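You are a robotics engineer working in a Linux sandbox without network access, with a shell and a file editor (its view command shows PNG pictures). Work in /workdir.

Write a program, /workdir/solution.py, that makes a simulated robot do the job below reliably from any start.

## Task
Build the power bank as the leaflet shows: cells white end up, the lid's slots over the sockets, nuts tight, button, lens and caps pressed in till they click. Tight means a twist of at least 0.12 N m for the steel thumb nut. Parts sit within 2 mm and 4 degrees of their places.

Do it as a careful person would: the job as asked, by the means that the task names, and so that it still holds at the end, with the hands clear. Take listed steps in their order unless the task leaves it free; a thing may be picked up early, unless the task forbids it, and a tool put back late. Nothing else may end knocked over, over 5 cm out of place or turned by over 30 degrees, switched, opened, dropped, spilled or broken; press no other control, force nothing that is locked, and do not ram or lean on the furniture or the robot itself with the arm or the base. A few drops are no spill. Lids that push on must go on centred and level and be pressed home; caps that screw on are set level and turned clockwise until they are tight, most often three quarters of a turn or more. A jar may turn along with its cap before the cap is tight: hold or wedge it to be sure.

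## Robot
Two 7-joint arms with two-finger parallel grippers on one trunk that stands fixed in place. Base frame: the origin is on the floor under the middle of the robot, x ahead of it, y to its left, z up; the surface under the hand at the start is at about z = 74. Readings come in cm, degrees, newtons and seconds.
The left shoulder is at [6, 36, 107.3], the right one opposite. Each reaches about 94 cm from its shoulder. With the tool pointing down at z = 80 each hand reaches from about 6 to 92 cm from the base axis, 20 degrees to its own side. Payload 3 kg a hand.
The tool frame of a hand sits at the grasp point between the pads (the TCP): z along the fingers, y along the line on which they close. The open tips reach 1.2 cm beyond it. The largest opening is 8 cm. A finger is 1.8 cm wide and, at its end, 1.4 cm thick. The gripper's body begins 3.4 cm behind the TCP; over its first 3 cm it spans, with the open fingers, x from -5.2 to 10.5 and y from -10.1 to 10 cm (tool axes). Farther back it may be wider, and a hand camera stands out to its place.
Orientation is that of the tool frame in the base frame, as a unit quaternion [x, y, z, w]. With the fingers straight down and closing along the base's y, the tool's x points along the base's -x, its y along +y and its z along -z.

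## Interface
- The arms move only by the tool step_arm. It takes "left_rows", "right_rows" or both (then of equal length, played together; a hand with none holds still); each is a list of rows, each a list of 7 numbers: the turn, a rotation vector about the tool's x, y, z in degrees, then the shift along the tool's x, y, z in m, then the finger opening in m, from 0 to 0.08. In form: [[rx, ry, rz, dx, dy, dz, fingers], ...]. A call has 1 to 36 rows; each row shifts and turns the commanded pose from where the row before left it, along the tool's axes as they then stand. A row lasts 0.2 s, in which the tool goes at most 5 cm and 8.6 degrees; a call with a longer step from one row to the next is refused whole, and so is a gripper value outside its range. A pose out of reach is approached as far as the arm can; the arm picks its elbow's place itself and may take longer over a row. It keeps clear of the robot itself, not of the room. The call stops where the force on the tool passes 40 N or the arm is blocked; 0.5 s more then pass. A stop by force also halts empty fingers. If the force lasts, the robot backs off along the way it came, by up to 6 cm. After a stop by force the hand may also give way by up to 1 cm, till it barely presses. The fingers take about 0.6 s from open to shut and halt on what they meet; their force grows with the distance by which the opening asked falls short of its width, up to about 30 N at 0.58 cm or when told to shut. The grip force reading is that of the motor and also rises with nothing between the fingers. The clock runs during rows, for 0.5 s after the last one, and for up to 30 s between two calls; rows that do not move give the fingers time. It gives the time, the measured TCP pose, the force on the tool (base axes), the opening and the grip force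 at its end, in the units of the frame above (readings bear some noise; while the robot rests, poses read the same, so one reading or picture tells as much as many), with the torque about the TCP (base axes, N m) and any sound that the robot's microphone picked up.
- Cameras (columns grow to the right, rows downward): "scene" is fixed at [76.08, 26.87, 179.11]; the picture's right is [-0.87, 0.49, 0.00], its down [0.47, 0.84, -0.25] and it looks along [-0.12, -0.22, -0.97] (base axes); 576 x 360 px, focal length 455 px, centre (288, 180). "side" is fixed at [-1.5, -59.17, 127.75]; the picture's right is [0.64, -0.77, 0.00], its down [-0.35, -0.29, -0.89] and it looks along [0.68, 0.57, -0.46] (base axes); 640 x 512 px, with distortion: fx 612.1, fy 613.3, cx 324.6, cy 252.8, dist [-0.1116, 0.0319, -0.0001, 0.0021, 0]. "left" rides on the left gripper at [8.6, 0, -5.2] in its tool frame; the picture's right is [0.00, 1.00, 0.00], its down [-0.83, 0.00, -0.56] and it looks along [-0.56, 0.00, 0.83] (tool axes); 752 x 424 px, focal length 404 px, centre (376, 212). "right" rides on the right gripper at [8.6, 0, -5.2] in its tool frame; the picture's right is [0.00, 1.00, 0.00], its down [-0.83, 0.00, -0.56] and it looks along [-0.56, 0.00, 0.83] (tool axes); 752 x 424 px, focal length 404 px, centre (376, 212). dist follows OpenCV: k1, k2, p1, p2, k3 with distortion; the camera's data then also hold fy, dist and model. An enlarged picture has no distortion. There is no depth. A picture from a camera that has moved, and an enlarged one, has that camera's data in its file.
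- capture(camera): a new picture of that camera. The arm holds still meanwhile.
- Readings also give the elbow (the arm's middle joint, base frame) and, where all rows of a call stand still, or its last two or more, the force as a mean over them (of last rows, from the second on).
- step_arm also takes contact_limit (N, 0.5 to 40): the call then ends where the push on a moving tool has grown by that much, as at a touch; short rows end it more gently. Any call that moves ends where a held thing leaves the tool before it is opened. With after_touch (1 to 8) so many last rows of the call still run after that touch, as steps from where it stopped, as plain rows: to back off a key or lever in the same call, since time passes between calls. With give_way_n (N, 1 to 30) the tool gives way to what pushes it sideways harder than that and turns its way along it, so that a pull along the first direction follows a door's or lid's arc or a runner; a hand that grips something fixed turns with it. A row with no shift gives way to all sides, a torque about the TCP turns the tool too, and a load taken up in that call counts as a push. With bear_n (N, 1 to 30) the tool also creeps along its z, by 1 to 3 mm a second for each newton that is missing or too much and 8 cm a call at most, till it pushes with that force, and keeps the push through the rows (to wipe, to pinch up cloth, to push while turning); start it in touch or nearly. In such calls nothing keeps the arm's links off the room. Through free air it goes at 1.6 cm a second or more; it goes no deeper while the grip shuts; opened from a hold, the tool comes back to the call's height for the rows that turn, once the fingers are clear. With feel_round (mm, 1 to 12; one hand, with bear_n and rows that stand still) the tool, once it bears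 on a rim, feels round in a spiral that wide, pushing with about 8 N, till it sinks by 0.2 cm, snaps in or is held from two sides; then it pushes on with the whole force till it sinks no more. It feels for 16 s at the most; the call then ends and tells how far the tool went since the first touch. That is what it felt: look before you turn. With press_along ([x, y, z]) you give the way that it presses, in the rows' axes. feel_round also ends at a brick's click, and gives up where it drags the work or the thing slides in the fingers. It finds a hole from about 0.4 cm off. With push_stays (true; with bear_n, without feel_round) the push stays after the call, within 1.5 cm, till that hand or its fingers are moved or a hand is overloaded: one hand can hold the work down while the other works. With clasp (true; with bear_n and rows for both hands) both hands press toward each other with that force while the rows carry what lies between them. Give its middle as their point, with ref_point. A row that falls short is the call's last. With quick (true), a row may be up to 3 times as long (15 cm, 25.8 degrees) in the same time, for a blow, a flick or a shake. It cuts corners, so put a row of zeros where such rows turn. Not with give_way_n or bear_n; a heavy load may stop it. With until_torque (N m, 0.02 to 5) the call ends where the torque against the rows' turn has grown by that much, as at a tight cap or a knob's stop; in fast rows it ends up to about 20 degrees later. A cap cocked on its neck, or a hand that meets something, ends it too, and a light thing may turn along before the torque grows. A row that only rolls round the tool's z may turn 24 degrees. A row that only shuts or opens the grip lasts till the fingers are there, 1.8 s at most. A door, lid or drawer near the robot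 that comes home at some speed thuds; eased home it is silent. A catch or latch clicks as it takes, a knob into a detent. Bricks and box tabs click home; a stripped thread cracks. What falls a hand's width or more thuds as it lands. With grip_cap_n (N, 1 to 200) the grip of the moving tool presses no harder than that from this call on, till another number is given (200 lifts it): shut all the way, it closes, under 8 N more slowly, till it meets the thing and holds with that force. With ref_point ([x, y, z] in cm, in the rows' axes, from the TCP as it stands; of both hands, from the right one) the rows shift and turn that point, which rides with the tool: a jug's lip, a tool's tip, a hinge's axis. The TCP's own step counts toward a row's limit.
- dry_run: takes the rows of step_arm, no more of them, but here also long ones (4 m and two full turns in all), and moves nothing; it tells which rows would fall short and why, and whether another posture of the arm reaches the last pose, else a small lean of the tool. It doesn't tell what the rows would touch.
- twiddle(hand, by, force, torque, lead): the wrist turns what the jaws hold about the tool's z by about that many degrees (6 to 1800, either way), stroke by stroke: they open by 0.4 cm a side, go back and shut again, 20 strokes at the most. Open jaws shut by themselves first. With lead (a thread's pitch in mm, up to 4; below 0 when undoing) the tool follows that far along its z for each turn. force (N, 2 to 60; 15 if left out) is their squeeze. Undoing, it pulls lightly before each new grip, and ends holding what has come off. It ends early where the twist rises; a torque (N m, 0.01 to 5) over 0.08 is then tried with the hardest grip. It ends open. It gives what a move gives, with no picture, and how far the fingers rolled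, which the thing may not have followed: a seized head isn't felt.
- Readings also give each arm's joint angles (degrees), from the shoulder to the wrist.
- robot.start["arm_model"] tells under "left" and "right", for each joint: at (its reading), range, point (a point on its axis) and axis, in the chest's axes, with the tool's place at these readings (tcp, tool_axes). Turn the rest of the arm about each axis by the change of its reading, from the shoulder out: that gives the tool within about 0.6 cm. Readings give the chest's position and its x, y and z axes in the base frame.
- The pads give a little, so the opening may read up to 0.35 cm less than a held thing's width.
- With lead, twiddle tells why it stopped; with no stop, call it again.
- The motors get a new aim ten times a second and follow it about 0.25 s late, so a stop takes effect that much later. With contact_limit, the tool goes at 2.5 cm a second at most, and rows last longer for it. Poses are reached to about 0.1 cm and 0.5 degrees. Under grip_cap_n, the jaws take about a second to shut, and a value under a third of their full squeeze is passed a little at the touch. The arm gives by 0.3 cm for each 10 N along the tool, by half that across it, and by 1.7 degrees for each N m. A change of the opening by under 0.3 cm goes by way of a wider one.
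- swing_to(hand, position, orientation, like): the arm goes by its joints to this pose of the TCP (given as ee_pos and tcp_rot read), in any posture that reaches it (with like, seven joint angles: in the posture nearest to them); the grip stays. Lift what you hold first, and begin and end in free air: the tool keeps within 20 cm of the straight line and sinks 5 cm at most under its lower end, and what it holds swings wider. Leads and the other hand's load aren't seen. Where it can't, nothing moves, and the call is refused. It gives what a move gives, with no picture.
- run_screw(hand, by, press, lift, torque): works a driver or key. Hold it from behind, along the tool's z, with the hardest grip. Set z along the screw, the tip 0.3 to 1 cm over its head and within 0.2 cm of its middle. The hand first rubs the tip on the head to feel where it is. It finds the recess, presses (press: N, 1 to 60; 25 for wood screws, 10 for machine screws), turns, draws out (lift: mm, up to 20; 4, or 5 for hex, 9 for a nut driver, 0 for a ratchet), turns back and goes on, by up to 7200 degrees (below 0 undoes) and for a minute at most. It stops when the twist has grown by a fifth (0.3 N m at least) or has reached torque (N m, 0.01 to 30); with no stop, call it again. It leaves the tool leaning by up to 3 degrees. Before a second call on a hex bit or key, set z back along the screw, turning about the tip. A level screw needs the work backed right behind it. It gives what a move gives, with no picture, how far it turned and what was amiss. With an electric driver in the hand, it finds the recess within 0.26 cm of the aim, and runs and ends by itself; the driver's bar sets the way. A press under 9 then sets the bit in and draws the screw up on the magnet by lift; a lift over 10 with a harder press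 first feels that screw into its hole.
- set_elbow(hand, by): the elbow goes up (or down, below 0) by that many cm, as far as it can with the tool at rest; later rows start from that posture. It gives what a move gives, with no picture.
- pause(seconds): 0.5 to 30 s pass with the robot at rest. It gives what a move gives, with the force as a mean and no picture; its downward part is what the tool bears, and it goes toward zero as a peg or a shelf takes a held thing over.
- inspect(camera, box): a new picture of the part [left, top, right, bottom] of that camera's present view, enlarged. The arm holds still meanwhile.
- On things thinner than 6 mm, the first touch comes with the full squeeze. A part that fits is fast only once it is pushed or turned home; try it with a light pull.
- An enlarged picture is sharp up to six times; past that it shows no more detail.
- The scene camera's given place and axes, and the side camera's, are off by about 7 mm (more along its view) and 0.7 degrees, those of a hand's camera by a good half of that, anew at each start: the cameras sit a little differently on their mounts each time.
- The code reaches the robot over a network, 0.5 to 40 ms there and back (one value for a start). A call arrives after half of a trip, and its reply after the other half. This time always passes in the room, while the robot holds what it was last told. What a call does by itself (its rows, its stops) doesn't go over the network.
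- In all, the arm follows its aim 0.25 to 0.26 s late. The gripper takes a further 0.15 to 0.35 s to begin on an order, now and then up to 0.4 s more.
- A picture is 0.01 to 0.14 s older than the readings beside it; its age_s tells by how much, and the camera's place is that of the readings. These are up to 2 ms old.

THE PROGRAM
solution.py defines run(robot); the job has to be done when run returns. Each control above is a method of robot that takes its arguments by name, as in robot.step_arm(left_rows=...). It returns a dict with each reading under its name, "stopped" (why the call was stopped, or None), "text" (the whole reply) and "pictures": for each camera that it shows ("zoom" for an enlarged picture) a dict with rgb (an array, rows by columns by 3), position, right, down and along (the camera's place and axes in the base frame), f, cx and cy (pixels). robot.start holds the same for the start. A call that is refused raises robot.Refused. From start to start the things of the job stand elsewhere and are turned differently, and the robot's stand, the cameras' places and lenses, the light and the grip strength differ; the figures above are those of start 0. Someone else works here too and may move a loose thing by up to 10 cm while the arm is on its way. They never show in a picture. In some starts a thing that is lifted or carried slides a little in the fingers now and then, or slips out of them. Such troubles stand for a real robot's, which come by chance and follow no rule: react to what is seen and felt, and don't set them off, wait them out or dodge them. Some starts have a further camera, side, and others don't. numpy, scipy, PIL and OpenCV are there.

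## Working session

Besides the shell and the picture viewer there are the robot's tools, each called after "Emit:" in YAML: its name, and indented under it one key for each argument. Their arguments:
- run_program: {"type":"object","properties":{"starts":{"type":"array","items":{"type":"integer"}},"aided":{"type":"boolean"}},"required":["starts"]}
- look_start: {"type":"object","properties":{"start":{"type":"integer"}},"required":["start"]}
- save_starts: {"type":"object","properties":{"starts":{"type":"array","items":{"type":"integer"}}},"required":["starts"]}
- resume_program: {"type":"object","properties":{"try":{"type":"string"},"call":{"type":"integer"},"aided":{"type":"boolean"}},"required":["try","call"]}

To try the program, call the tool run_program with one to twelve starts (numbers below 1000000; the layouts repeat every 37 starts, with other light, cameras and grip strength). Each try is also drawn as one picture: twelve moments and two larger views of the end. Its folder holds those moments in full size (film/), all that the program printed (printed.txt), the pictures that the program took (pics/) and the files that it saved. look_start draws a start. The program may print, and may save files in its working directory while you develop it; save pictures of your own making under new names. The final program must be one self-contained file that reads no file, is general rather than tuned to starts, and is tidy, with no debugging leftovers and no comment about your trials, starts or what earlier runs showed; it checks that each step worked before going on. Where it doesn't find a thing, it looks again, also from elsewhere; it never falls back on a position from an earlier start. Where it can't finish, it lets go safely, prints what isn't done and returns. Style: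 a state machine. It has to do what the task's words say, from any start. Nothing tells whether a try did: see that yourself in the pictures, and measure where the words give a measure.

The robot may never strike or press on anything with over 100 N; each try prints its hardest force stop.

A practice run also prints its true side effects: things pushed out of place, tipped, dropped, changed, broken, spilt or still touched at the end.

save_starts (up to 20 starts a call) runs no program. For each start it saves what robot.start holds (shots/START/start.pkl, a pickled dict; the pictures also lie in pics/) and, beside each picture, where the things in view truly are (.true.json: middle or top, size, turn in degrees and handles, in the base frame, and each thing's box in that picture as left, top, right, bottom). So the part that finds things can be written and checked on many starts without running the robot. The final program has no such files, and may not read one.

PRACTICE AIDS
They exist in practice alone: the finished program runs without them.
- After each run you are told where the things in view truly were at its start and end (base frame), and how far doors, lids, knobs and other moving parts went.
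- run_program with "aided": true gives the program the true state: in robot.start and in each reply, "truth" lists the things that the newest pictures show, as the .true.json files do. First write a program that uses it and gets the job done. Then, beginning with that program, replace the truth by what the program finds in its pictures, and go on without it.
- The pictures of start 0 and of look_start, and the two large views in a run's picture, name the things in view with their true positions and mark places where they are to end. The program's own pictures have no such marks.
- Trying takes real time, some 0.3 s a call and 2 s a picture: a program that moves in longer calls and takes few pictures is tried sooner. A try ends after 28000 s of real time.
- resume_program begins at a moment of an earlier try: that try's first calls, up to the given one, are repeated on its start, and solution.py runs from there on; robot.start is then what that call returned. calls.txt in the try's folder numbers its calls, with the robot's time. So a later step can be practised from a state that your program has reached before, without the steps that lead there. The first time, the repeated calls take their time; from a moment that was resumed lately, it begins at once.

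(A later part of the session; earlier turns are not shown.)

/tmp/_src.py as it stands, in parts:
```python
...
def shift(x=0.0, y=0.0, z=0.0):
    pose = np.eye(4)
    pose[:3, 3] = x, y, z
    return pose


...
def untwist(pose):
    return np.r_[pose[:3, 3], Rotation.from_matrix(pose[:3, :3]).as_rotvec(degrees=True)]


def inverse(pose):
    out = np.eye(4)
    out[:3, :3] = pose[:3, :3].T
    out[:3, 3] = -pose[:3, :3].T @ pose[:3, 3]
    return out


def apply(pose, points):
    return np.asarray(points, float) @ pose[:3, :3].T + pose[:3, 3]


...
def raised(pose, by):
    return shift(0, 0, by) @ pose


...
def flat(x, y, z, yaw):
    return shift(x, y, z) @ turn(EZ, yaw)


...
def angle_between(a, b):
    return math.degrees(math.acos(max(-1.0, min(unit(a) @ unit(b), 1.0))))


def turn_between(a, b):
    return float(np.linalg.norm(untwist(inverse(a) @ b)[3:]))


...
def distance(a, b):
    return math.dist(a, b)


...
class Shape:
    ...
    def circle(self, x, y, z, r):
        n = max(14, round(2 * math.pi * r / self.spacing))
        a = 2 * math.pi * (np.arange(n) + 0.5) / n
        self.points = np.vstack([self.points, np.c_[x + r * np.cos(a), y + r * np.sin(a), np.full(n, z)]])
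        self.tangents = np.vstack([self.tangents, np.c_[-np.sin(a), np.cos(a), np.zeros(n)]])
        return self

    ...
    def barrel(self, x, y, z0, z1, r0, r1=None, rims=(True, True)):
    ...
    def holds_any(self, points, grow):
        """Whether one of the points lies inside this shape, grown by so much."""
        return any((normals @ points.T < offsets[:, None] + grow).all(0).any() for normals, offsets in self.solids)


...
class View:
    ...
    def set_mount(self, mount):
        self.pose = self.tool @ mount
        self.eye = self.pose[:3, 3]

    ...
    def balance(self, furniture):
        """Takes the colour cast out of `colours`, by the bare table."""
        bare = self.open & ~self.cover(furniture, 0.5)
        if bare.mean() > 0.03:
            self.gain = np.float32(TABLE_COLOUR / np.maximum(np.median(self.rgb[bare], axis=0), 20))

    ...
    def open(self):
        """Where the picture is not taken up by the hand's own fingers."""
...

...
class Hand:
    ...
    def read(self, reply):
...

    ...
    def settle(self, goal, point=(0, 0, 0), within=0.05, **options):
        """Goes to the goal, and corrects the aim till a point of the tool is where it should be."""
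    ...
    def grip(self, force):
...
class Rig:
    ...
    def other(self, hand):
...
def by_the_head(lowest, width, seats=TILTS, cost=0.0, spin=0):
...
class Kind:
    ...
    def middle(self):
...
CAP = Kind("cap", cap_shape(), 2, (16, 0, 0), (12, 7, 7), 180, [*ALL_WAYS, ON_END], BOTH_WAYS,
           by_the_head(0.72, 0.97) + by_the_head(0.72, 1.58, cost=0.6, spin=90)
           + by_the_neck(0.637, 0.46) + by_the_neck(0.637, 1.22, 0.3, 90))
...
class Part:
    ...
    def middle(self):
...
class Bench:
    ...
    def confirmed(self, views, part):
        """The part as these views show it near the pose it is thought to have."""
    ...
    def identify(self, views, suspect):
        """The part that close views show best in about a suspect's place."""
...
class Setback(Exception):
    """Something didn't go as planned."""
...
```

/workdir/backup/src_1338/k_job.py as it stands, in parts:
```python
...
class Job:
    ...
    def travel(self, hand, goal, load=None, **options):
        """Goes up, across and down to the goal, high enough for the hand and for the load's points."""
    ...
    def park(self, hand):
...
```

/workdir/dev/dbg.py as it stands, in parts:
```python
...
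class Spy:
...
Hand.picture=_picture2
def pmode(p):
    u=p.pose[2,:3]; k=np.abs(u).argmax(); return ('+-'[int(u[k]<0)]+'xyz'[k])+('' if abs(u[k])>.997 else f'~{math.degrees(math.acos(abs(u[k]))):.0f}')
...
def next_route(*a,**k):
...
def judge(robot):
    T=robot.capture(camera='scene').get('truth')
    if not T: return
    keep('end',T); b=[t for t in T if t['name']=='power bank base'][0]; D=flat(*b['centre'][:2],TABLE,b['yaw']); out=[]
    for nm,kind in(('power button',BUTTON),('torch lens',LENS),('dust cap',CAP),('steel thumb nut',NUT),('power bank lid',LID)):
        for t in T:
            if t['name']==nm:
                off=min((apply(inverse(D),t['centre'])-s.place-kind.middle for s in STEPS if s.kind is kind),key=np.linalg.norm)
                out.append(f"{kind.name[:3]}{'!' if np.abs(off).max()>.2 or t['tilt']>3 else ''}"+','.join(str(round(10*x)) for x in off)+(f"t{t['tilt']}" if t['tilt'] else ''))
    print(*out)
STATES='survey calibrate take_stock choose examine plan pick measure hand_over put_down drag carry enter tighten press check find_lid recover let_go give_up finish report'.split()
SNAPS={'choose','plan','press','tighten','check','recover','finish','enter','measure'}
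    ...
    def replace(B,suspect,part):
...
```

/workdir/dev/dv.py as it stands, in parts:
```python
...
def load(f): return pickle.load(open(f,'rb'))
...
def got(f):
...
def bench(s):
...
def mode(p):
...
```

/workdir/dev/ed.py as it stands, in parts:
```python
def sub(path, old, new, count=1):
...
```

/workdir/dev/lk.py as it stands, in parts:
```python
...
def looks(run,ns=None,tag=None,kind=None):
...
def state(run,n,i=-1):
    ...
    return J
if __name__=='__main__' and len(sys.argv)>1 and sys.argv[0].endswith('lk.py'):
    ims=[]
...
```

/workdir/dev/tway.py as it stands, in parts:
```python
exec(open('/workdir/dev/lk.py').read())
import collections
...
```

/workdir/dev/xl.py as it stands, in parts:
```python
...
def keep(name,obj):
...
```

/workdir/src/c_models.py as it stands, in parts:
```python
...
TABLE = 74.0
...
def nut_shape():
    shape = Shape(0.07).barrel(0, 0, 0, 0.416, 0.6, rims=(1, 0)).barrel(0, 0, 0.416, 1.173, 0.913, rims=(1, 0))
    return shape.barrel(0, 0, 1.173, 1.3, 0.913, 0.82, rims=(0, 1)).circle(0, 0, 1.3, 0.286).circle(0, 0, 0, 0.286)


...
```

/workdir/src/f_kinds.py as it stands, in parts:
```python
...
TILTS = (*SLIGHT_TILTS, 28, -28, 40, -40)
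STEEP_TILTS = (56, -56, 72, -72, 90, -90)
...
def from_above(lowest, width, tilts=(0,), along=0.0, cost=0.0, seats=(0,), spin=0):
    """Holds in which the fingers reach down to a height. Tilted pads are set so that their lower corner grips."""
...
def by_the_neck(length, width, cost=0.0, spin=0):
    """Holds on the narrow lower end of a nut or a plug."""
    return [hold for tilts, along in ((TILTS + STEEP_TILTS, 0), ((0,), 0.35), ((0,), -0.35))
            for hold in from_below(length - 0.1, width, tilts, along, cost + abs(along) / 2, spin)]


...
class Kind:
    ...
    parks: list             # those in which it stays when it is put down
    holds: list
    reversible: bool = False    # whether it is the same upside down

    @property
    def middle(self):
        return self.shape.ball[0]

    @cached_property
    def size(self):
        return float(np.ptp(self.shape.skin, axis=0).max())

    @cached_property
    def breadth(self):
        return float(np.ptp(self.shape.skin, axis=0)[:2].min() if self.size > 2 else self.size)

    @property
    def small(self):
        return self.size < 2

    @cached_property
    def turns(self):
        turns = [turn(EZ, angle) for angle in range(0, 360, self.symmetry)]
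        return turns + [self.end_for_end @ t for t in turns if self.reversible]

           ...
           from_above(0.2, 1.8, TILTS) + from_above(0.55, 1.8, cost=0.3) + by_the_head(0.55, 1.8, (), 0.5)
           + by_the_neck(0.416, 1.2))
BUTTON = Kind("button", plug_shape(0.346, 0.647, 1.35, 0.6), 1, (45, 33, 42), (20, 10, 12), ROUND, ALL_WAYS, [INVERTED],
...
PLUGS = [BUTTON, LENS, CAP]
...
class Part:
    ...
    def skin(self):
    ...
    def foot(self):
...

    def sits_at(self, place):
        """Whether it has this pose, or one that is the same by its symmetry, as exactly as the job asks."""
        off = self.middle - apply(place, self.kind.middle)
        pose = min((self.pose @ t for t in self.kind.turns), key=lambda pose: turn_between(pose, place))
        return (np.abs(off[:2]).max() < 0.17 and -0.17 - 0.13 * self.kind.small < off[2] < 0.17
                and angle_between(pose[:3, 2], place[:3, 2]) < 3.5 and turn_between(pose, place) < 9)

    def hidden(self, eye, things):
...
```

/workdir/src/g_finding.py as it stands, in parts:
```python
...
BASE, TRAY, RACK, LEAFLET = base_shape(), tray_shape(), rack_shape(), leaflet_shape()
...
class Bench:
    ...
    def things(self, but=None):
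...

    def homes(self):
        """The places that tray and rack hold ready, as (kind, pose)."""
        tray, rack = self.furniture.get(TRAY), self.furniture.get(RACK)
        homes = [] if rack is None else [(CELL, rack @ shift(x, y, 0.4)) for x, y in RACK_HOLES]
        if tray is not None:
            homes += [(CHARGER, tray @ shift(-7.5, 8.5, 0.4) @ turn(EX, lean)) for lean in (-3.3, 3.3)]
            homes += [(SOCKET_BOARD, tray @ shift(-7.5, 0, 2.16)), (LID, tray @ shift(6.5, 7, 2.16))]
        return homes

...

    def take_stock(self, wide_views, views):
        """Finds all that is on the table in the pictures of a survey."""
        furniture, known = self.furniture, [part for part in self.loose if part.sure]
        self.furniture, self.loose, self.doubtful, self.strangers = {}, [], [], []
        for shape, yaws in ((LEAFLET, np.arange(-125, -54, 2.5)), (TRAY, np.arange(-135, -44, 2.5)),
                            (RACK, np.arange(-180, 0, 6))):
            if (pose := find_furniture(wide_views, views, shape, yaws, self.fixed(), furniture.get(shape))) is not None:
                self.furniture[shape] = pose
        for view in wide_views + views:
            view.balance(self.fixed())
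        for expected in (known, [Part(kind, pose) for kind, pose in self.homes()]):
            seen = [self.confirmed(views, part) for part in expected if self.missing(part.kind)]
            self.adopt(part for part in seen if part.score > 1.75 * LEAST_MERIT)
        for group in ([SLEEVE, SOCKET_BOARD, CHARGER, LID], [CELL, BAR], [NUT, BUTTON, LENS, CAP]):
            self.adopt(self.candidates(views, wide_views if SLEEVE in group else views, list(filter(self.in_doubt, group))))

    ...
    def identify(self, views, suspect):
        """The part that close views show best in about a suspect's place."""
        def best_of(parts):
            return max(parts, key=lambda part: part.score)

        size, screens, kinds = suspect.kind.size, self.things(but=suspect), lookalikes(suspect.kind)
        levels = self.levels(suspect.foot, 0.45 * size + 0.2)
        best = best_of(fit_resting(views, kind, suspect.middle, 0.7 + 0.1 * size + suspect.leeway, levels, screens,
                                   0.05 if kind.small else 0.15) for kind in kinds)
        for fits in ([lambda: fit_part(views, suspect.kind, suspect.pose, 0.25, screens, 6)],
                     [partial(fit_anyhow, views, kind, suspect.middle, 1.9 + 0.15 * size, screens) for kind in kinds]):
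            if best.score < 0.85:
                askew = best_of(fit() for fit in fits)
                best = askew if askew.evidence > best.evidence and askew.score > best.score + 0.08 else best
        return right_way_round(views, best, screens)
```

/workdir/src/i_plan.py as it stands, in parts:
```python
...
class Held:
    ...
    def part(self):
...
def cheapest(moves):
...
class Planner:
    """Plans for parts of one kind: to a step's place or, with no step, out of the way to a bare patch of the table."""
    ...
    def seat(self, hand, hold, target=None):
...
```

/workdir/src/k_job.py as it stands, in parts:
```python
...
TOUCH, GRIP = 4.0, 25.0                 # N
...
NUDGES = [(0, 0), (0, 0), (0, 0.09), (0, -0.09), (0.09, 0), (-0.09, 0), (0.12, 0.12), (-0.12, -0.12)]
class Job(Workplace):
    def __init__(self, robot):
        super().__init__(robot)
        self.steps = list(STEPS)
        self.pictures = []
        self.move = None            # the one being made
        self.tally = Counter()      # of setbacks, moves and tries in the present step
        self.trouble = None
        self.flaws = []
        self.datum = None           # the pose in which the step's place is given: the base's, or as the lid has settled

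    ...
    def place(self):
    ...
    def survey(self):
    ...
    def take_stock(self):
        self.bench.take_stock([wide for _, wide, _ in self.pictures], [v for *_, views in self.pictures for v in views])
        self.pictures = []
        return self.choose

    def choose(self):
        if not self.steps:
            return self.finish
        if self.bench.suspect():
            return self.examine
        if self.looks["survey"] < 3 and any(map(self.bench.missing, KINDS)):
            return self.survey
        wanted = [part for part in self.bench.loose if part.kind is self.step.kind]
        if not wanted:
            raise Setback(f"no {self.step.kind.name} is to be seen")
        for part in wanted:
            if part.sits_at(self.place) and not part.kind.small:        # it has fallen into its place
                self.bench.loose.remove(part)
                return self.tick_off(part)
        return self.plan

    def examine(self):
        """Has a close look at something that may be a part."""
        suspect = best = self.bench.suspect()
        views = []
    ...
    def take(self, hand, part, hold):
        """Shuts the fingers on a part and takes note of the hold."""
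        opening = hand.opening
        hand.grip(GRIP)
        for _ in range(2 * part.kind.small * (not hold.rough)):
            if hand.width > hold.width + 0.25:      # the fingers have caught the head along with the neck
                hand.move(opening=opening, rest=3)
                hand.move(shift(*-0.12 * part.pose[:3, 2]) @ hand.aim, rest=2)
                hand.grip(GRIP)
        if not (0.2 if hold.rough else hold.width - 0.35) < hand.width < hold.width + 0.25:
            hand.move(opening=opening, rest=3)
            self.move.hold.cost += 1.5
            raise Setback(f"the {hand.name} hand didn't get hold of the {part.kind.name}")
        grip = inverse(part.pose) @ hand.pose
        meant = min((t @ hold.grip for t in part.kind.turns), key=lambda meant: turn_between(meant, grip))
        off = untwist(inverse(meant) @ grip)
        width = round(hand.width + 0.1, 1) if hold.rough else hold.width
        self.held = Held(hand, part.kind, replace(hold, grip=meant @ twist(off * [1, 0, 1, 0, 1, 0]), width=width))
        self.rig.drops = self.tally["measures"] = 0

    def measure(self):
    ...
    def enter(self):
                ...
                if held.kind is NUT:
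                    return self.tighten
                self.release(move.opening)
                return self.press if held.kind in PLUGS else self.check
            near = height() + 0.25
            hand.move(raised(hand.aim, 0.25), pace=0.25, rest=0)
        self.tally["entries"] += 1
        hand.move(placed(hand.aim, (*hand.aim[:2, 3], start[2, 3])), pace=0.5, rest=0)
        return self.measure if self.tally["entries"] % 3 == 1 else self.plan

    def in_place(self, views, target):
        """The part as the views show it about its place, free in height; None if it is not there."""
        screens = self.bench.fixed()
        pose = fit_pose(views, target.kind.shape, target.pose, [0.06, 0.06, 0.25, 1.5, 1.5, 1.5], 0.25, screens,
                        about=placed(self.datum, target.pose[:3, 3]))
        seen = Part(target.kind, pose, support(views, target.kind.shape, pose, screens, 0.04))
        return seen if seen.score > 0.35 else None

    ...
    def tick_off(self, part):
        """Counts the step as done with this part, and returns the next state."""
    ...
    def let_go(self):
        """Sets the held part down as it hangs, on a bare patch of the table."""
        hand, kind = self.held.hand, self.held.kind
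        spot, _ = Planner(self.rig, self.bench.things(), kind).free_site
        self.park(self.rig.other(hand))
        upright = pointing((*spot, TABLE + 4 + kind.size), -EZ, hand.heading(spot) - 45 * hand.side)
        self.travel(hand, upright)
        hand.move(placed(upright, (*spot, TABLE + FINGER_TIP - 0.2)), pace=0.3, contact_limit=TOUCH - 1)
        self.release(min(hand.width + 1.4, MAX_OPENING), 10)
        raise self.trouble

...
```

```bash
cd /workdir && export OMP_NUM_THREADS=1; W=200 dev/ev 049_start305 690 900 | head -60; W=200 dev/lg 049_start305 706 717
```

```text
 look#692 hand cap score 0.96 moved [-0. 0. 0. -0.61 -0.01 0.02]
 look#699 place cap score 0.81 moved [0.04 -0.03 0.02 -0.65 -1.64 -1.22]
 #704 1279s step R13 67.34,1.27,11.62 err[-0.01 -0.01 0.84] F[0.3 0.1 0.5] w0.0  cl14 heard: snap | @row 12: TOUCH
 look#706 place cap score 0.88 moved [0.02 -0.02 -0.12 -0.61 -0.12 -0.03]
 route ('cap', '+z', ([57.56, 0.64, 74.67])) pickRt0y22o2.37^0.00c0.3 > carryRt0y90o1.41^0.00c2.1
 look#709 hover cap score 0.97 moved [-0.03 -0.05 -0. 0.01 0. -0.61]
!! SETBACK the right hand didn't get hold of the cap
== #716 1296s recover cap(19)
== #754 1314s take_stock cap(19)
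 stock cap+y@60.2,-6.2:0.85 missing []
 look#763 examine cap score 0.89 moved [-0.02 0. 0.02 -0. 0.02 -0.11]
 route ('cap', '+y', ([60.21, -6.24, 74.47])) pickRt7y6o2.80^0.00c14.9 > put_downRt7y81o2.80^0.00c5.2
 look#766 hover cap score 0.77 moved [-0.04 0.01 0.01 0.02 0. 0.55]
 route ('cap', '+y', ([52. , -4. , 74.48])) put_downRt7y81o2.80^0.00c5.2
== #772 1348s put_down cap(19)
 look#785 examine cap score 0.85 moved [0.01 0.05 -0.01 0.02 -0.04 -0.59]
 route ('cap', '+y', ([51.91, -3.89, 74.47])) pickLt0y-9o2.62^0.00c2.7 > hand_overRt45y90o2.78^0.00c7.3 > put_downRt0y90o2.98^0.00c3.0 > pickRt0y0o2.37^0.00c0.4 > carryRt0y90o1.41^0.00c2.1
 look#793 hover cap score 0.99 moved [0.01 -0.02 -0.01 0. 0. -0.17]
 route ('cap', '+z~45', ([52., -2., 88.])) hand_overRt45y90o2.78^0.00c7.3 > put_downRt0y75o2.98^0.00c3.0 > pickLt0y-15o2.37^0.00c0.4 > carryLt0y-90o1.41^0.00c2.1
 look#807 two cap score 0.71 moved [-0.05 0.12 0.12 0.54 -8.18 0.11]
 as thought 0.09 True in tool [-0. -0.04 -0.18 -5.88 0.5 5.7 ]
 route None None
!! SETBACK there is no way to get the cap to its place
 look#706 place cap score 0.88 moved [0.02 -0.02 -0.12 -0.61 -0.12 -0.03]
== #706 1280s cpu64 choose cap(19)
== #706 1280s cpu64 plan cap(19)
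 route ('cap', '+z', ([57.56, 0.64, 74.67])) pickRt0y22o2.37^0.00c0.3 > carryRt0y90o1.41^0.00c2.1
== #706 1280s cpu64 pick cap(19)
 #708 1284s step R13 57.51,0.60,10.07 err[-0.05 -0.04 -0.13] F[0.3 0.2 -0.6] w3.01 q39,32,-4,109,3,38,11 
 look#709 hover cap score 0.97 moved [-0.03 -0.05 -0. 0.01 0. -0.61]
 #710 1286s step R3 57.50,0.60,10.07 err[-0.03 0.02 -0.13] F[0.1 0.1 -0.1] w2.39 q39,32,-4,109,4,38,12 
 #711 1287s step R2 57.55,0.51,10.18 err[0.02 -0.07 -0.02] F[-0.1 0.7 -0.2] w2.41 q39,32,-4,109,4,39,12 
 #712 1290s step R16 57.64,0.55,2.42 err[0.11 -0.03 0.02] F[0.1 -0.2 -0.7] w2.41 q38,42,-3,107,4,32,11 cl4.0 
 #713 1292s step R5 57.63,0.54,1.88 err[0.1 -0.04 -0.02] F[-0.3 -0.3 0.1] w2.41 q38,42,-3,106,4,31,11 cl4.0 
 #714 1293s step R2 57.52,0.58,1.91 err[-0.01 -0. 0.01] F[0.6 -0.1 -0.9] w2.41 q38,42,-3,106,4,31,12 cl4.0 
 #715 1294s step R1 57.53,0.62,1.83 err[-0. 0.04 -0.07] F[-0.1 -0.1 0.1] w0.0 q38,42,-3,106,4,31,12 {'grip_cap_n': 25.0} 
 #716 1296s step R3 57.53,0.62,1.83 err[-0. 0.04 -0.07] F[-0.3 0. 0. ] w2.4 q38,42,-3,106,4,31,12 
!! SETBACK the right hand didn't get hold of the cap
== #716 1296s cpu64 recover cap(19)
 #717 1298s step R8 57.47,0.59,14.53 err[-0.06 0.01 0.03] F[1. 0.4 -0.2] w2.4 q40,28,-5,109,4,43,12 
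== #717 1298s cpu64 survey cap(19)
```

```bash
cd /workdir && export OMP_NUM_THREADS=1; W=200 dev/lg 049_start305 793 830 | cut -c1-190; python3 dev/lk.py 049_start305:793,807
```

```text
 look#793 hover cap score 0.99 moved [0.01 -0.02 -0.01 0. 0. -0.17]
 #794 1389s step L3 51.01,-3.75,10.15 err[0.1 -0. -0.05] F[0.1 0.1 -0.1] w2.62 q38,28,3,116,-2,36,33 
 #795 1393s step L17 50.93,-3.71,1.92 err[0.02 0.04 0.12] F[-0.3 0.5 -1.3] w2.62 q39,39,3,114,-3,28,34 cl4.0 
 #796 1394s step L5 50.97,-3.74,1.31 err[0.06 0.01 0.01] F[-0. 0.2 -0. ] w2.62 q39,39,2,114,-3,27,34 cl4.0 
 #797 1396s step L1 50.94,-3.74,1.30 err[0.03 0.01 0. ] F[0.2 0.1 -0. ] w1.11 q39,39,2,114,-3,27,34 {'grip_cap_n': 25.0} 
 #798 1397s step L3 50.90,-3.70,2.59 err[-0.01 0.05 0.09] F[0.6 -0.2 0.7] w1.11 q39,38,3,114,-3,28,34 
 #799 1398s step L4 50.88,-3.73,10.21 err[-0.03 0.02 0.01] F[-1.1 0. 0.4] w1.11 q38,28,3,116,-2,36,33 
== #799 1398s cpu77 plan cap(19)
 route ('cap', '+z~45', ([52., -2., 88.])) hand_overRt45y90o2.78^0.00c7.3 > put_downRt0y75o2.98^0.00c3.0 > pickLt0y-15o2.37^0.00c0.4 > carryLt0y-90o1.41^0.00c2.1
== #799 1398s cpu77 hand_over cap(19)
 #801 1404s step L20 52.01,-0.74,14.02 err[0.01 -0.04 0.13] F[0. 0.1 0.4] w1.11 q-29,43,64,132,28,7,-97 
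 #802 1407s swin R0 52.03,-10.61,22.68 err[10.03 37.39 -11.32] F[0.2 -0.3 -0.4] w8.0 q-18,4,38,137,66,44,-121 
 #804 1410s step R5 52.04,-10.61,22.67 err[0.04 0.03 0.01] F[0.1 -0.1 0.1] w2.99 q-18,4,38,137,66,44,-121 
 #805 1412s step R6 51.95,-5.75,17.64 err[-0.05 -0.05 -0.07] F[0.1 0.4 -0.8] w2.99 q-17,16,45,134,67,31,-124 
 look#807 two cap score 0.71 moved [-0.05 0.12 0.12 0.54 -8.18 0.11]
 as thought 0.09 True in tool [-0. -0.04 -0.18 -5.88 0.5 5.7 ]
 #808 1414s step R3 52.02,-6.78,18.74 err[0.02 -0.02 -0.03] F[-0.2 0.3 0.5] w2.99 q-19,13,45,135,67,34,-123 
 #809 1415s step R2 52.00,-13.22,25.07 err[0. -0.1 -0.07] F[0. -0.5 -0.4] w2.99 q-25,-2,41,138,64,50,-120 
 #810 1418s swin R0 42.01,-48.00,33.96 err[-9.99 -34.88 8.82] F[0.4 0.1 -0.5] w2.99 q-18,-30,-1,147,0,63,-18 
 #812 1419s step R5 42.03,-47.99,33.95 err[0.03 0.01 -0.05] F[0.3 0.1 0.2] w2.99 q-18,-30,-1,147,0,63,-18 
== #812 1419s cpu78 plan cap(19)
 route None None
== #812 1419s cpu78 let_go cap(19)
 #814 1422s step L13 52.01,-4.03,5.55 err[0.01 -0.03 0. ] F[-0. 0.1 -0.5] w1.11 q30,36,11,113,-12,33,-37 
 #815 1426s step L17 52.03,-4.01,1.30 err[0.03 -0.01 0.3 ] F[0.6 0.3 -0.1] w1.11 q31,41,10,111,-14,29,-36 cl3.0 @row 17: TOUCH
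 #816 1428s step L3 52.03,-4.01,1.30 err[0. 0. 0.] F[0.2 -0.1 -0. ] w2.52 q31,41,10,111,-14,29,-36 
 #817 1429s step L2 52.03,-3.96,2.29 err[0. 0.05 -0.01] F[0. 0.5 1.2] w2.52 q30,40,10,112,-13,30,-36 
 #818 1431s step L8 52.02,-4.07,11.23 err[-0.01 -0.06 -0.07] F[0.2 0. 0.3] w2.52 q28,29,13,114,-10,38,-38 
!! SETBACK there is no way to get the cap to its place
== #818 1431s cpu78 choose (20)
== #818 1431s cpu78 finish (20)
 #819 1432s step L2 52.00,-4.07,18.66 err[-0.03 -0.06 -0.04] F[0.3 -0.2 -0.7] w2.52 q26,21,15,113,-8,46,-40 
 #820 1434s swin L0 41.95,48.02,33.99 err[-10.08 52.03 15.29] F[0.1 0.8 -0.5] w2.52 q-18,-30,-1,148,0,63,-18 
 #822 1436s step L5 42.00,47.99,33.99 err[0. -0.01 -0.01] F[-0. 0. -0.1] w2.52 q-18,-30,-1,147,0,63,-18 
== #822 1436s cpu78 report (20)
```

View /workdir/v/a.png

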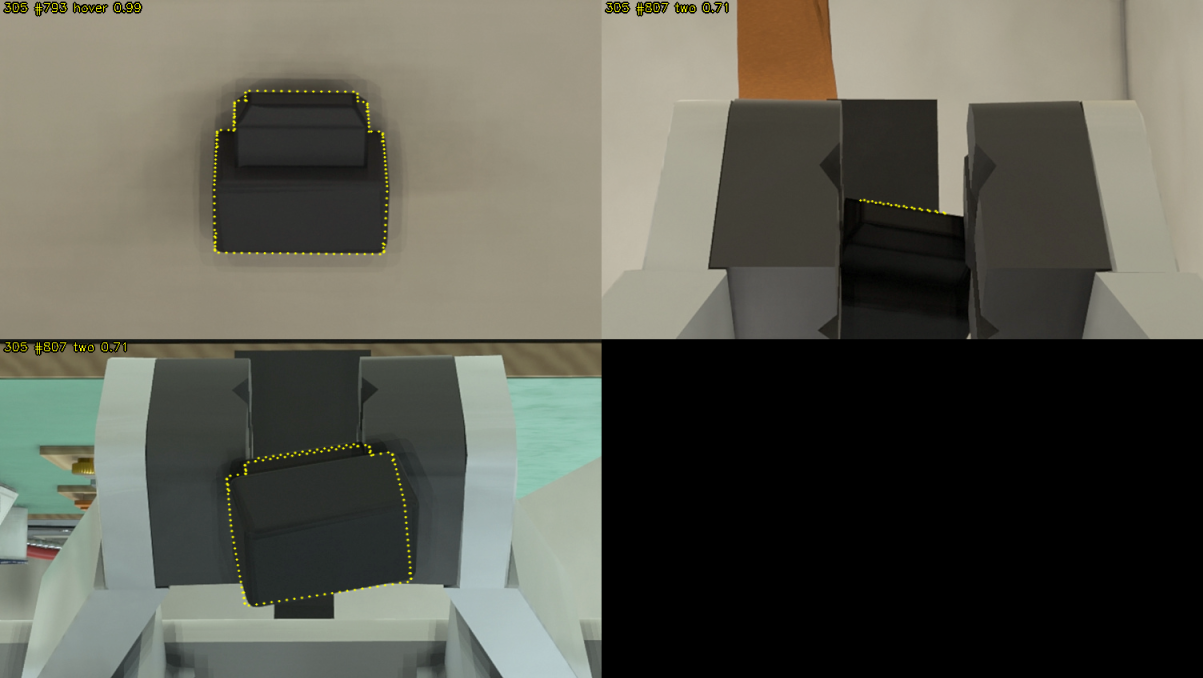

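```bash
cd /workdir && export OMP_NUM_THREADS=1; cat dev/ed.py; cat > /tmp/t2.py <<'E'
exec(open('/workdir/dev/lk.py').read().split("if __name__")[0])
exec(open('/workdir/dev/dbg.py').read().split("def pmode")[1].join(["def pmode",""]).split("_route=")[0])
J=state('049_start305',812)
def show(r): print(r and ' > '.join(map(mdesc,r)), r and [(m.hold.width if m.hold else None) for m in r])
t=time.time(); show(next_route(J.rig,J.bench,J.steps,J.datum,J.held)); print(time.time()-t)
print(untwist(J.held.hold.grip))
CAP.holds+= [replace(h,cost=h.cost+1,seats=False) for h in by_the_head(0.92,0.97)+by_the_head(0.92,1.58,cost=.6,spin=90)]
t=time.time(); show(next_route(J.rig,J.bench,J.steps,J.datum,J.held)); print(time.time()-t)
J=state('049_start305',786)
t=time.time(); show(next_route(J.rig,J.bench,J.steps,J.datum,J.held)); print(time.time()-t)
for h in CAP.holds:
    if h.width==1.22 and abs(h.grip[2,2])<.7: h.cost+=20
t=time.time(); show(next_route(J.rig,J.bench,J.steps,J.datum,J.held)); print(time.time()-t)
E
python3 /tmp/t2.py
```

```text
def sub(path, old, new, count=1):
    path='/workdir/'+path; s=open(path).read()
    assert s.count(old)>=1, (path, old[:70])
    assert count!=1 or s.count(old)==1, ('many', path, old[:70])
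    open(path,'w').write(s.replace(old,new))
def between(path, a, b, new):
    path='/workdir/'+path; s=open(path).read(); i=s.index(a); j=s.index(b,i) if b else len(s)
    open(path,'w').write(s[:i]+new+s[j:])
None None
0.13816332817077637
[  0.086   0.658  -0.322  70.527  70.317 -78.039]
hand_overRt49y92o2.78^0.00c8.6 > put_downRt7y75o2.98^0.00c3.3 > pickLt0y-15o2.37^0.00c0.4 > carryLt0y-90o1.41^0.00c2.1 [1.58, 1.58, 0.97, 0.97]
0.6338014602661133
pickLt0y-9o2.62^0.00c2.7 > hand_overRt45y90o2.78^0.00c7.3 > put_downRt0y90o2.98^0.00c3.0 > pickRt0y0o2.37^0.00c0.4 > carryRt0y90o1.41^0.00c2.1 [1.22, 1.58, 1.58, 0.97, 0.97]
6.085170030593872
pickRt0y171o2.98^0.00c3.1 > hand_overLt45y-90o2.42^0.00c7.0 > hand_overRt90y45o2.17^0.00c4.8 > carryRt0y90o1.41^0.00c2.1 [1.58, 1.22, 0.97, 0.97]
4.65317702293396
```

```bash
cd /workdir && export OMP_NUM_THREADS=1; python3 - <<'E'
exec(open('dev/ed.py').read())
sub('src/c_models.py','''    shape = Shape(0.07).barrel(0, 0, 0, 0.416, 0.6, rims=(1, 0)).barrel(0, 0, 0.416, 1.173, 0.913, rims=(1, 0))
    return shape.barrel(0, 0, 1.173, 1.3, 0.913, 0.82, rims=(0, 1)).circle(0, 0, 1.3, 0.286).circle(0, 0, 0, 0.286)
''','''    shape = Shape(0.07).barrel(0, 0, 0, 0.3, 0.56, rims=(1, 0)).barrel(0, 0, 0.3, 0.427, 0.82, 0.913, rims=(1, 0))
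    shape.barrel(0, 0, 0.427, 1.173, 0.913, rims=(0, 0)).barrel(0, 0, 1.173, 1.3, 0.913, 0.82, rims=(0, 1))
    return shape.circle(0, 0, 1.3, 0.286).circle(0, 0, 0, 0.286)
''')
sub('src/f_kinds.py','by_the_neck(0.416, 1.2))','by_the_neck(0.38, 1.12))')
sub('src/f_kinds.py','''    return [hold for tilts, along in ((TILTS + STEEP_TILTS, 0), ((0,), 0.35), ((0,), -0.35))
            for hold in from_above(lowest, width, tilts, along, cost + abs(along), seats, spin)]
''','''    """Holds on the wide upper end. The shallow ones leave more room for another hand."""
    shallow = from_above(lowest + 0.2, width, (0, 28, -28, 40, -40), 0, cost + 1.5, (), spin)
    return shallow + [hold for tilts, along in ((TILTS + STEEP_TILTS, 0), ((0,), 0.35), ((0,), -0.35))
                      for hold in from_above(lowest, width, tilts, along, cost + abs(along), seats, spin)]
''')
sub('src/f_kinds.py','''    def sits_at(self, place):
        """Whether it has this pose, or one that is the same by its symmetry, as exactly as the job asks."""
        off = self.middle - apply(place, self.kind.middle)
        pose = min((self.pose @ t for t in self.kind.turns), key=lambda pose: turn_between(pose, place))
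        return (np.abs(off[:2]).max() < 0.17 and -0.17 - 0.13 * self.kind.small < off[2] < 0.17
                and angle_between(pose[:3, 2], place[:3, 2]) < 3.5 and turn_between(pose, place) < 9)
''','''    def sits_at(self, place, height=0.17, lean=3.5):
        """Whether it has this pose, or one that is the same by its symmetry, as exactly as the job asks."""
        off = self.middle - apply(place, self.kind.middle)
        pose = min((self.pose @ t for t in self.kind.turns), key=lambda pose: turn_between(pose, place))
        return (np.abs(off[:2]).max() < 0.135 + 0.01 * lean and -0.17 - 0.13 * self.kind.small < off[2] < height
                and angle_between(pose[:3, 2], place[:3, 2]) < lean and turn_between(pose, place) < lean + 5.5)
''')
sub('src/g_finding.py','''    def take_stock(self, wide_views, views):
        """Finds all that is on the table in the pictures of a survey."""''','''    def take_stock(self, wide_views, views, likely=()):
        """Finds all that is on the table in the pictures of a survey. Some parts may be given as likely."""''')
sub('src/g_finding.py','''for expected in (known, [Part(kind, pose) for kind, pose in self.homes()]):''','''for expected in (likely, known, [Part(kind, pose) for kind, pose in self.homes()]):''')
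sub('src/g_finding.py','''        def best_of(parts):
            return max(parts, key=lambda part: part.score)
''','''        def best_of(parts):
            return max((Part(part.kind, part.pose) if self.sunk(part) else part for part in parts), key=lambda part: part.score)
''')
sub('src/g_finding.py','''                best = askew if askew.evidence > best.evidence and askew.score > best.score + 0.08 else best''','''                best = askew if askew.evidence >= best.evidence and askew.score > best.score + 0.08 else best''')
sub('src/g_finding.py','''    def homes(self):''','''    def sunk(self, part):
        """Whether a part would reach into the table or the fixture."""
        low = part.skin[part.skin[:, 2] < TABLE + 1]
        return part.foot[2] < TABLE - 0.2 or BASE.holds_any(apply(inverse(self.base), low), -0.2)

    def homes(self):''')
sub('src/k_job.py','''        self.bench.take_stock([wide for _, wide, _ in self.pictures], [v for *_, views in self.pictures for v in views])
''','''        fallen_in = [Part(step.kind, raised(self.place, 0.7 * step.stand * step.kind.small))
                     for step in self.steps[:1] if self.tally["setbacks"]]
        self.bench.take_stock([wide for _, wide, _ in self.pictures], [v for *_, views in self.pictures for v in views], fallen_in)
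''')
sub('src/k_job.py','''                return self.tick_off(part)
        return self.plan
''','''                return self.tick_off(part)
            if part.sits_at(self.place, self.step.entry, 12) and part.kind.small and self.tally["returns"] < 2:
                self.bench.loose.remove(part)
                return self.go_back
        return self.plan
''')
sub('src/k_job.py','''    def in_place(self, views, target):''','''    def go_back(self):
        """Takes an empty hand to a nut or a plug that stands in its place, but is not fast."""
        self.tally["returns"] += 1
        planner = Planner(self.rig, self.bench.things(), self.step.kind, self.step, self.place)
        move = self.move = planner.plainest_seat
        if move is None:
            raise Setback(f"no hand gets to the {self.step.kind.name}'s place")
        self.park(self.rig.other(move.hand))
        self.travel(move.hand, raised(move.tool, 4.5), move.tool, opening=move.opening)
        self.rig.clicks = 0
        if self.step.kind in PLUGS:
            return self.press
        move.hand.settle(raised(move.tool, 0.5), pace=0.25, contact_limit=TOUCH)
        return self.tighten

    def in_place(self, views, target):''')
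sub('src/i_plan.py','''    @cached_property
    def least(self):
        move = cheapest(self.seat(hand, hold) for hand in self.rig.hands for hold in self.kind.holds)
        return move.cost if move else 0.0
''','''    @cached_property
    def plainest_seat(self):
        holds = sorted(self.kind.holds, key=lambda hold: hold.cost)
        return cheapest(self.seat(hand, hold) for hold in holds for hand in self.rig.hands)

    @property
    def least(self):
        return self.plainest_seat.cost if self.plainest_seat else 0.0
''')
sub('src/k_job.py','''        return self.measure if self.tally["entries"] % 3 == 1 else self.plan
''','''        if self.tally["entries"] % len(NUDGES) == 0:
            self.trouble = Setback(f"the {held.kind.name} doesn't go into its place")
            return self.let_go
        return self.measure if self.tally["entries"] % 3 == 1 else self.plan
''')
sub('src/k_job.py','''        self.rig.drops = self.tally["measures"] = 0
''','''        self.rig.drops, self.tally["measures"], self.last_hold = 0, 0, self.move.hold
''')
sub('src/k_job.py','''        self.move = None            # the one being made
''','''        self.move = None            # the one being made
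        self.last_hold = None       # the kind's hold that was last taken; it grows dearer if it leads nowhere
''')
sub('src/k_job.py','''        hand, kind = self.held.hand, self.held.kind
        spot, _ =''','''        hand, kind = self.held.hand, self.held.kind
        self.last_hold.cost += 2
        spot, _ =''')
sub('dev/dbg.py',"enter tighten press","enter go_back tighten press")
sub('dev/dbg.py','''    keep('end',T); b=[t for t in T if t['name']=='power bank base'][0]; D=flat(*b['centre'][:2],TABLE,b['yaw']); out=[]''','''    keep('end',T); D=JOB.bench.base; out=[]''')
E
cat dev/tstock.py; python3 -c "
import pickle
T=pickle.load(open('runs/049_start310/end.pkl','rb'))
print([t['name'] for t in T])"; tail -30 runs/049_start310/printed.txt
```

```text
exec(open('/workdir/dev/lk.py').read())
for a in sys.argv[1:]:
    run,n=(a.split(':')+[''])[:2]
    o=got(f'/workdir/runs/{run}/out{n}.pkl')
    for q in o['survey']:
        for v in [q['full'],*q['tiles']]: v.set_mount(o['cal'][q['hand']]['mount'])
    B=state(run,int(n)-1).bench if n else Bench(o['cal']['left']['base'])
    t=time.time(); B.take_stock([q['full'] for q in o['survey']],[t for q in o['survey'] for t in q['tiles']])
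    d=lambda p:f'{p.kind.name[:4]}{mode(p)}@{p.middle[0]:.1f},{p.middle[1]:.1f},{p.middle[2]-74:.1f}:{p.score:.2f}'
    print(a,f'{time.time()-t:.0f}s missing',[k.name for k in KINDS if B.missing(k)],'\n  unsure',*[d(p) for p in B.loose if not p.sure],'\n  doubtful',*[d(p) for p in sorted(B.doubtful,key=lambda p:-p.score) if p.score>.35 or B.missing(p.kind) or p.kind is CHARGER])
['lithium cell', 'lithium cell', 'lithium cell', 'lithium cell', 'lithium cell', 'lithium cell', 'lithium cell', 'lithium cell', 'upright charging board', 'contact bar', 'contact bar', 'socket board', 'aluminium sleeve', 'power bank lid', 'steel thumb nut', 'steel thumb nut']
The power bank is built.
e(robot)
         ~~~~~^^^^^^^
  File "solution.py", line 2715, in judge
    keep('end',T); b=[t for t in T if t['name']=='power bank base'][0]; D=flat(*b['centre'][:2],TABLE,b['yaw']); out=[]
                     ~~~~~~~~~~~~~~~~~~~~~~~~~~~~~~~~~~~~~~~~~~~~~~^^^
IndexError: list index out of range

grip 16.5 1395s calls 772 cpu 74 MB 373
```

```bash
cd /workdir && export OMP_NUM_THREADS=1; grep -n "go_back\|last_hold\|fallen_in\|plainest_seat\|def sunk" src/*.py dev/dbg.py | cut -c1-150; python3 - <<'E'
import pickle,glob,json
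T=pickle.load(open('runs/049_start310/end.pkl','rb'))
print(T[-1])
E
ls shots | head -3; python3 - <<'E'
import json,glob
f=sorted(glob.glob('/workdir/shots/*/pics/*scene*.true.json'))[0]
d=json.load(open(f)); d=d if isinstance(d,list) else d.get('things',d)
print([t['name'] for t in d])
E
```

```text
src/g_finding.py:170:    def sunk(self, part):
src/i_plan.py:301:    def plainest_seat(self):
src/i_plan.py:307:        return self.plainest_seat.cost if self.plainest_seat else 0.0
src/k_job.py:17:        self.last_hold = None       # the kind's hold that was last taken; it grows dearer if it leads nowhere
src/k_job.py:67:        fallen_in = [Part(step.kind, raised(self.place, 0.7 * step.stand * step.kind.small))
src/k_job.py:69:        self.bench.take_stock([wide for _, wide, _ in self.pictures], [v for *_, views in self.pictures for v in views], fallen_in)
src/k_job.py:89:                return self.go_back
src/k_job.py:186:        self.rig.drops, self.tally["measures"], self.last_hold = 0, 0, self.move.hold
src/k_job.py:314:    def go_back(self):
src/k_job.py:318:        move = self.move = planner.plainest_seat
src/k_job.py:421:        self.last_hold.cost += 2
dev/dbg.py:134:STATES='survey calibrate take_stock choose examine plan pick measure hand_over put_down drag carry enter go_back tighten press check fi
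{'name': 'steel thumb nut', 'centre': [74.0, -13.8, 84.2], 'size': [1.8, 1.8, 1.3], 'yaw': 104.0, 'tilt': 0, 'foot_top_z': [83.6, 84.9]}
0
1
10
['lithium cell', 'lithium cell', 'lithium cell', 'lithium cell', 'lithium cell', 'lithium cell', 'lithium cell', 'lithium cell', 'upright charging board', 'contact bar', 'contact bar', 'socket board', 'aluminium sleeve', 'power bank lid', 'steel thumb nut', 'steel thumb nut']
```

View /workdir/runs/049_start310/film.png

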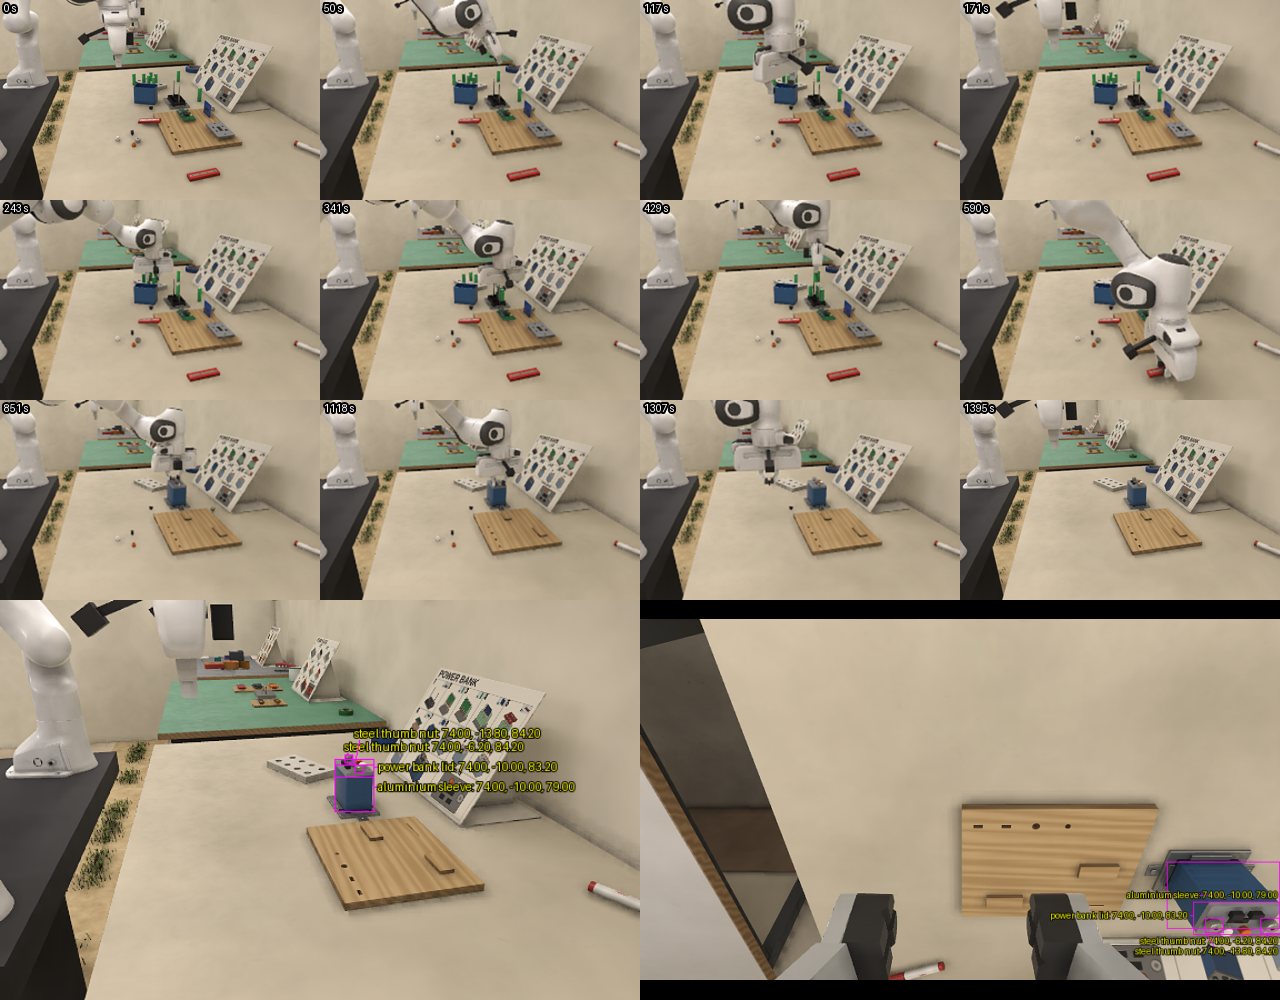

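```bash
cd /workdir && export OMP_NUM_THREADS=1; cat > /tmp/t3.py <<'E'
exec(open('/workdir/dev/lk.py').read().split("if __name__")[0])
d=lambda p:f'{p.kind.name[:4]}{mode(p)}@{p.middle[0]:.1f},{p.middle[1]:.1f},{p.middle[2]-74:.2f}:{p.score:.2f}{"!"*p.sure}'
run='049_start307'
for n,m in((688,679),(803,793)):
    L=next(looks(run,[n])); J=state(run,m); V=L['views']
    for v in V: v.balance(J.bench.things())
    s=min(J.bench.loose,key=lambda p:distance(p.pose[:3,3],L['before'][:3,3])); t=time.time()
    print(n,d(s),d(J.bench.identify(V,s)),round(time.time()-t,1))
for n in (679,793,459):
    o=got(f'/workdir/runs/{run}/out{n}.pkl')
    for q in o['survey']:
        for v in [q['full'],*q['tiles']]: v.set_mount(o['cal'][q['hand']]['mount'])
    J=state(run,n-1); J.tally['setbacks']=1
    J.pictures=[(None,q['full'],q['tiles']) for q in o['survey']]; J.take_stock(); B=J.bench
    print(n,J.step.kind.name,*map(d,B.loose),'| doubt',*[d(p) for p in B.doubtful if p.score>.3])
    views=[t for q in o['survey'] for t in q['tiles']]
    print('   empty places:',[ (s.kind.name[:3],round(float(B.confirmed(views,Part(s.kind,raised(J.datum@shift(*s.place),.7*s.stand*s.kind.small))).score),2)) for s in J.steps])
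E
python3 /tmp/t3.py
```

```text
688 nut+y~34@67.2,-5.5,0.85:0.31 nut-x~26@68.5,-5.9,1.70:0.73 5.7
803 nut+z@45.5,26.8,0.64:0.66 nut-z@45.5,26.9,0.65:0.91 0.6
679 nut nut+z@69.0,3.8,10.72:0.75 cap+z@53.3,-23.6,0.68:0.96! cap+z@79.4,-42.5,0.68:0.90! nut+z@58.6,-27.9,2.04:0.75! butt-z@58.9,6.4,0.70:0.74! lens-z@73.7,-7.6,0.76:0.61! | doubt nut+y@95.8,-43.6,0.87:0.58 nut+y@65.1,-3.0,0.87:0.46 nut+y~34@65.4,-6.1,0.84:0.45 nut+y~34@72.8,3.7,1.38:0.32
   empty places: [('nut', 0.0), ('nut', 0.13), ('but', 0.0), ('len', 0.03), ('cap', 0.12), ('cap', 0.09)]
793 nut nut+z@69.0,3.8,10.72:0.71 cap+z@79.4,-42.5,0.68:0.94! cap+z@53.3,-23.6,0.68:0.83! butt-z@58.9,6.4,0.70:0.68! lens-z@73.7,-7.6,0.76:0.60! nut-z@45.4,26.9,0.65:0.68 | doubt nut+y~34@97.4,-46.8,0.84:0.45 nut+y~34@95.6,-42.6,0.84:0.42 nut+y@72.8,4.1,1.41:0.39 nut+y~34@67.4,-5.5,0.84:0.35
   empty places: [('nut', 0.0), ('nut', 0.09), ('but', 0.0), ('len', 0.03), ('cap', 0.1), ('cap', 0.11)]Traceback (most recent call last):
  File "/tmp/t3.py", line 15, in <module>
    print(n,J.step.kind.name,*map(d,B.loose),'| doubt',*[d(p) for p in B.doubtful if p.score>.3])
    ~~~~~^^^^^^^^^^^^^^^^^^^^^^^^^^^^^^^^^^^^^^^^^^^^^^^^^^^^^^^^^^^^^^^^^^^^^^^^^^^^^^^^^^^^^^^^
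  File "/tmp/t3.py", line 2, in <lambda>
    d=lambda p:f'{p.kind.name[:4]}{mode(p)}@{p.middle[0]:.1f},{p.middle[1]:.1f},{p.middle[2]-74:.2f}:{p.score:.2f}{"!"*p.sure}'
                                                                                                                   ~~~^~~~~~~
TypeError: can't multiply sequence by non-int of type 'numpy.bool'
```

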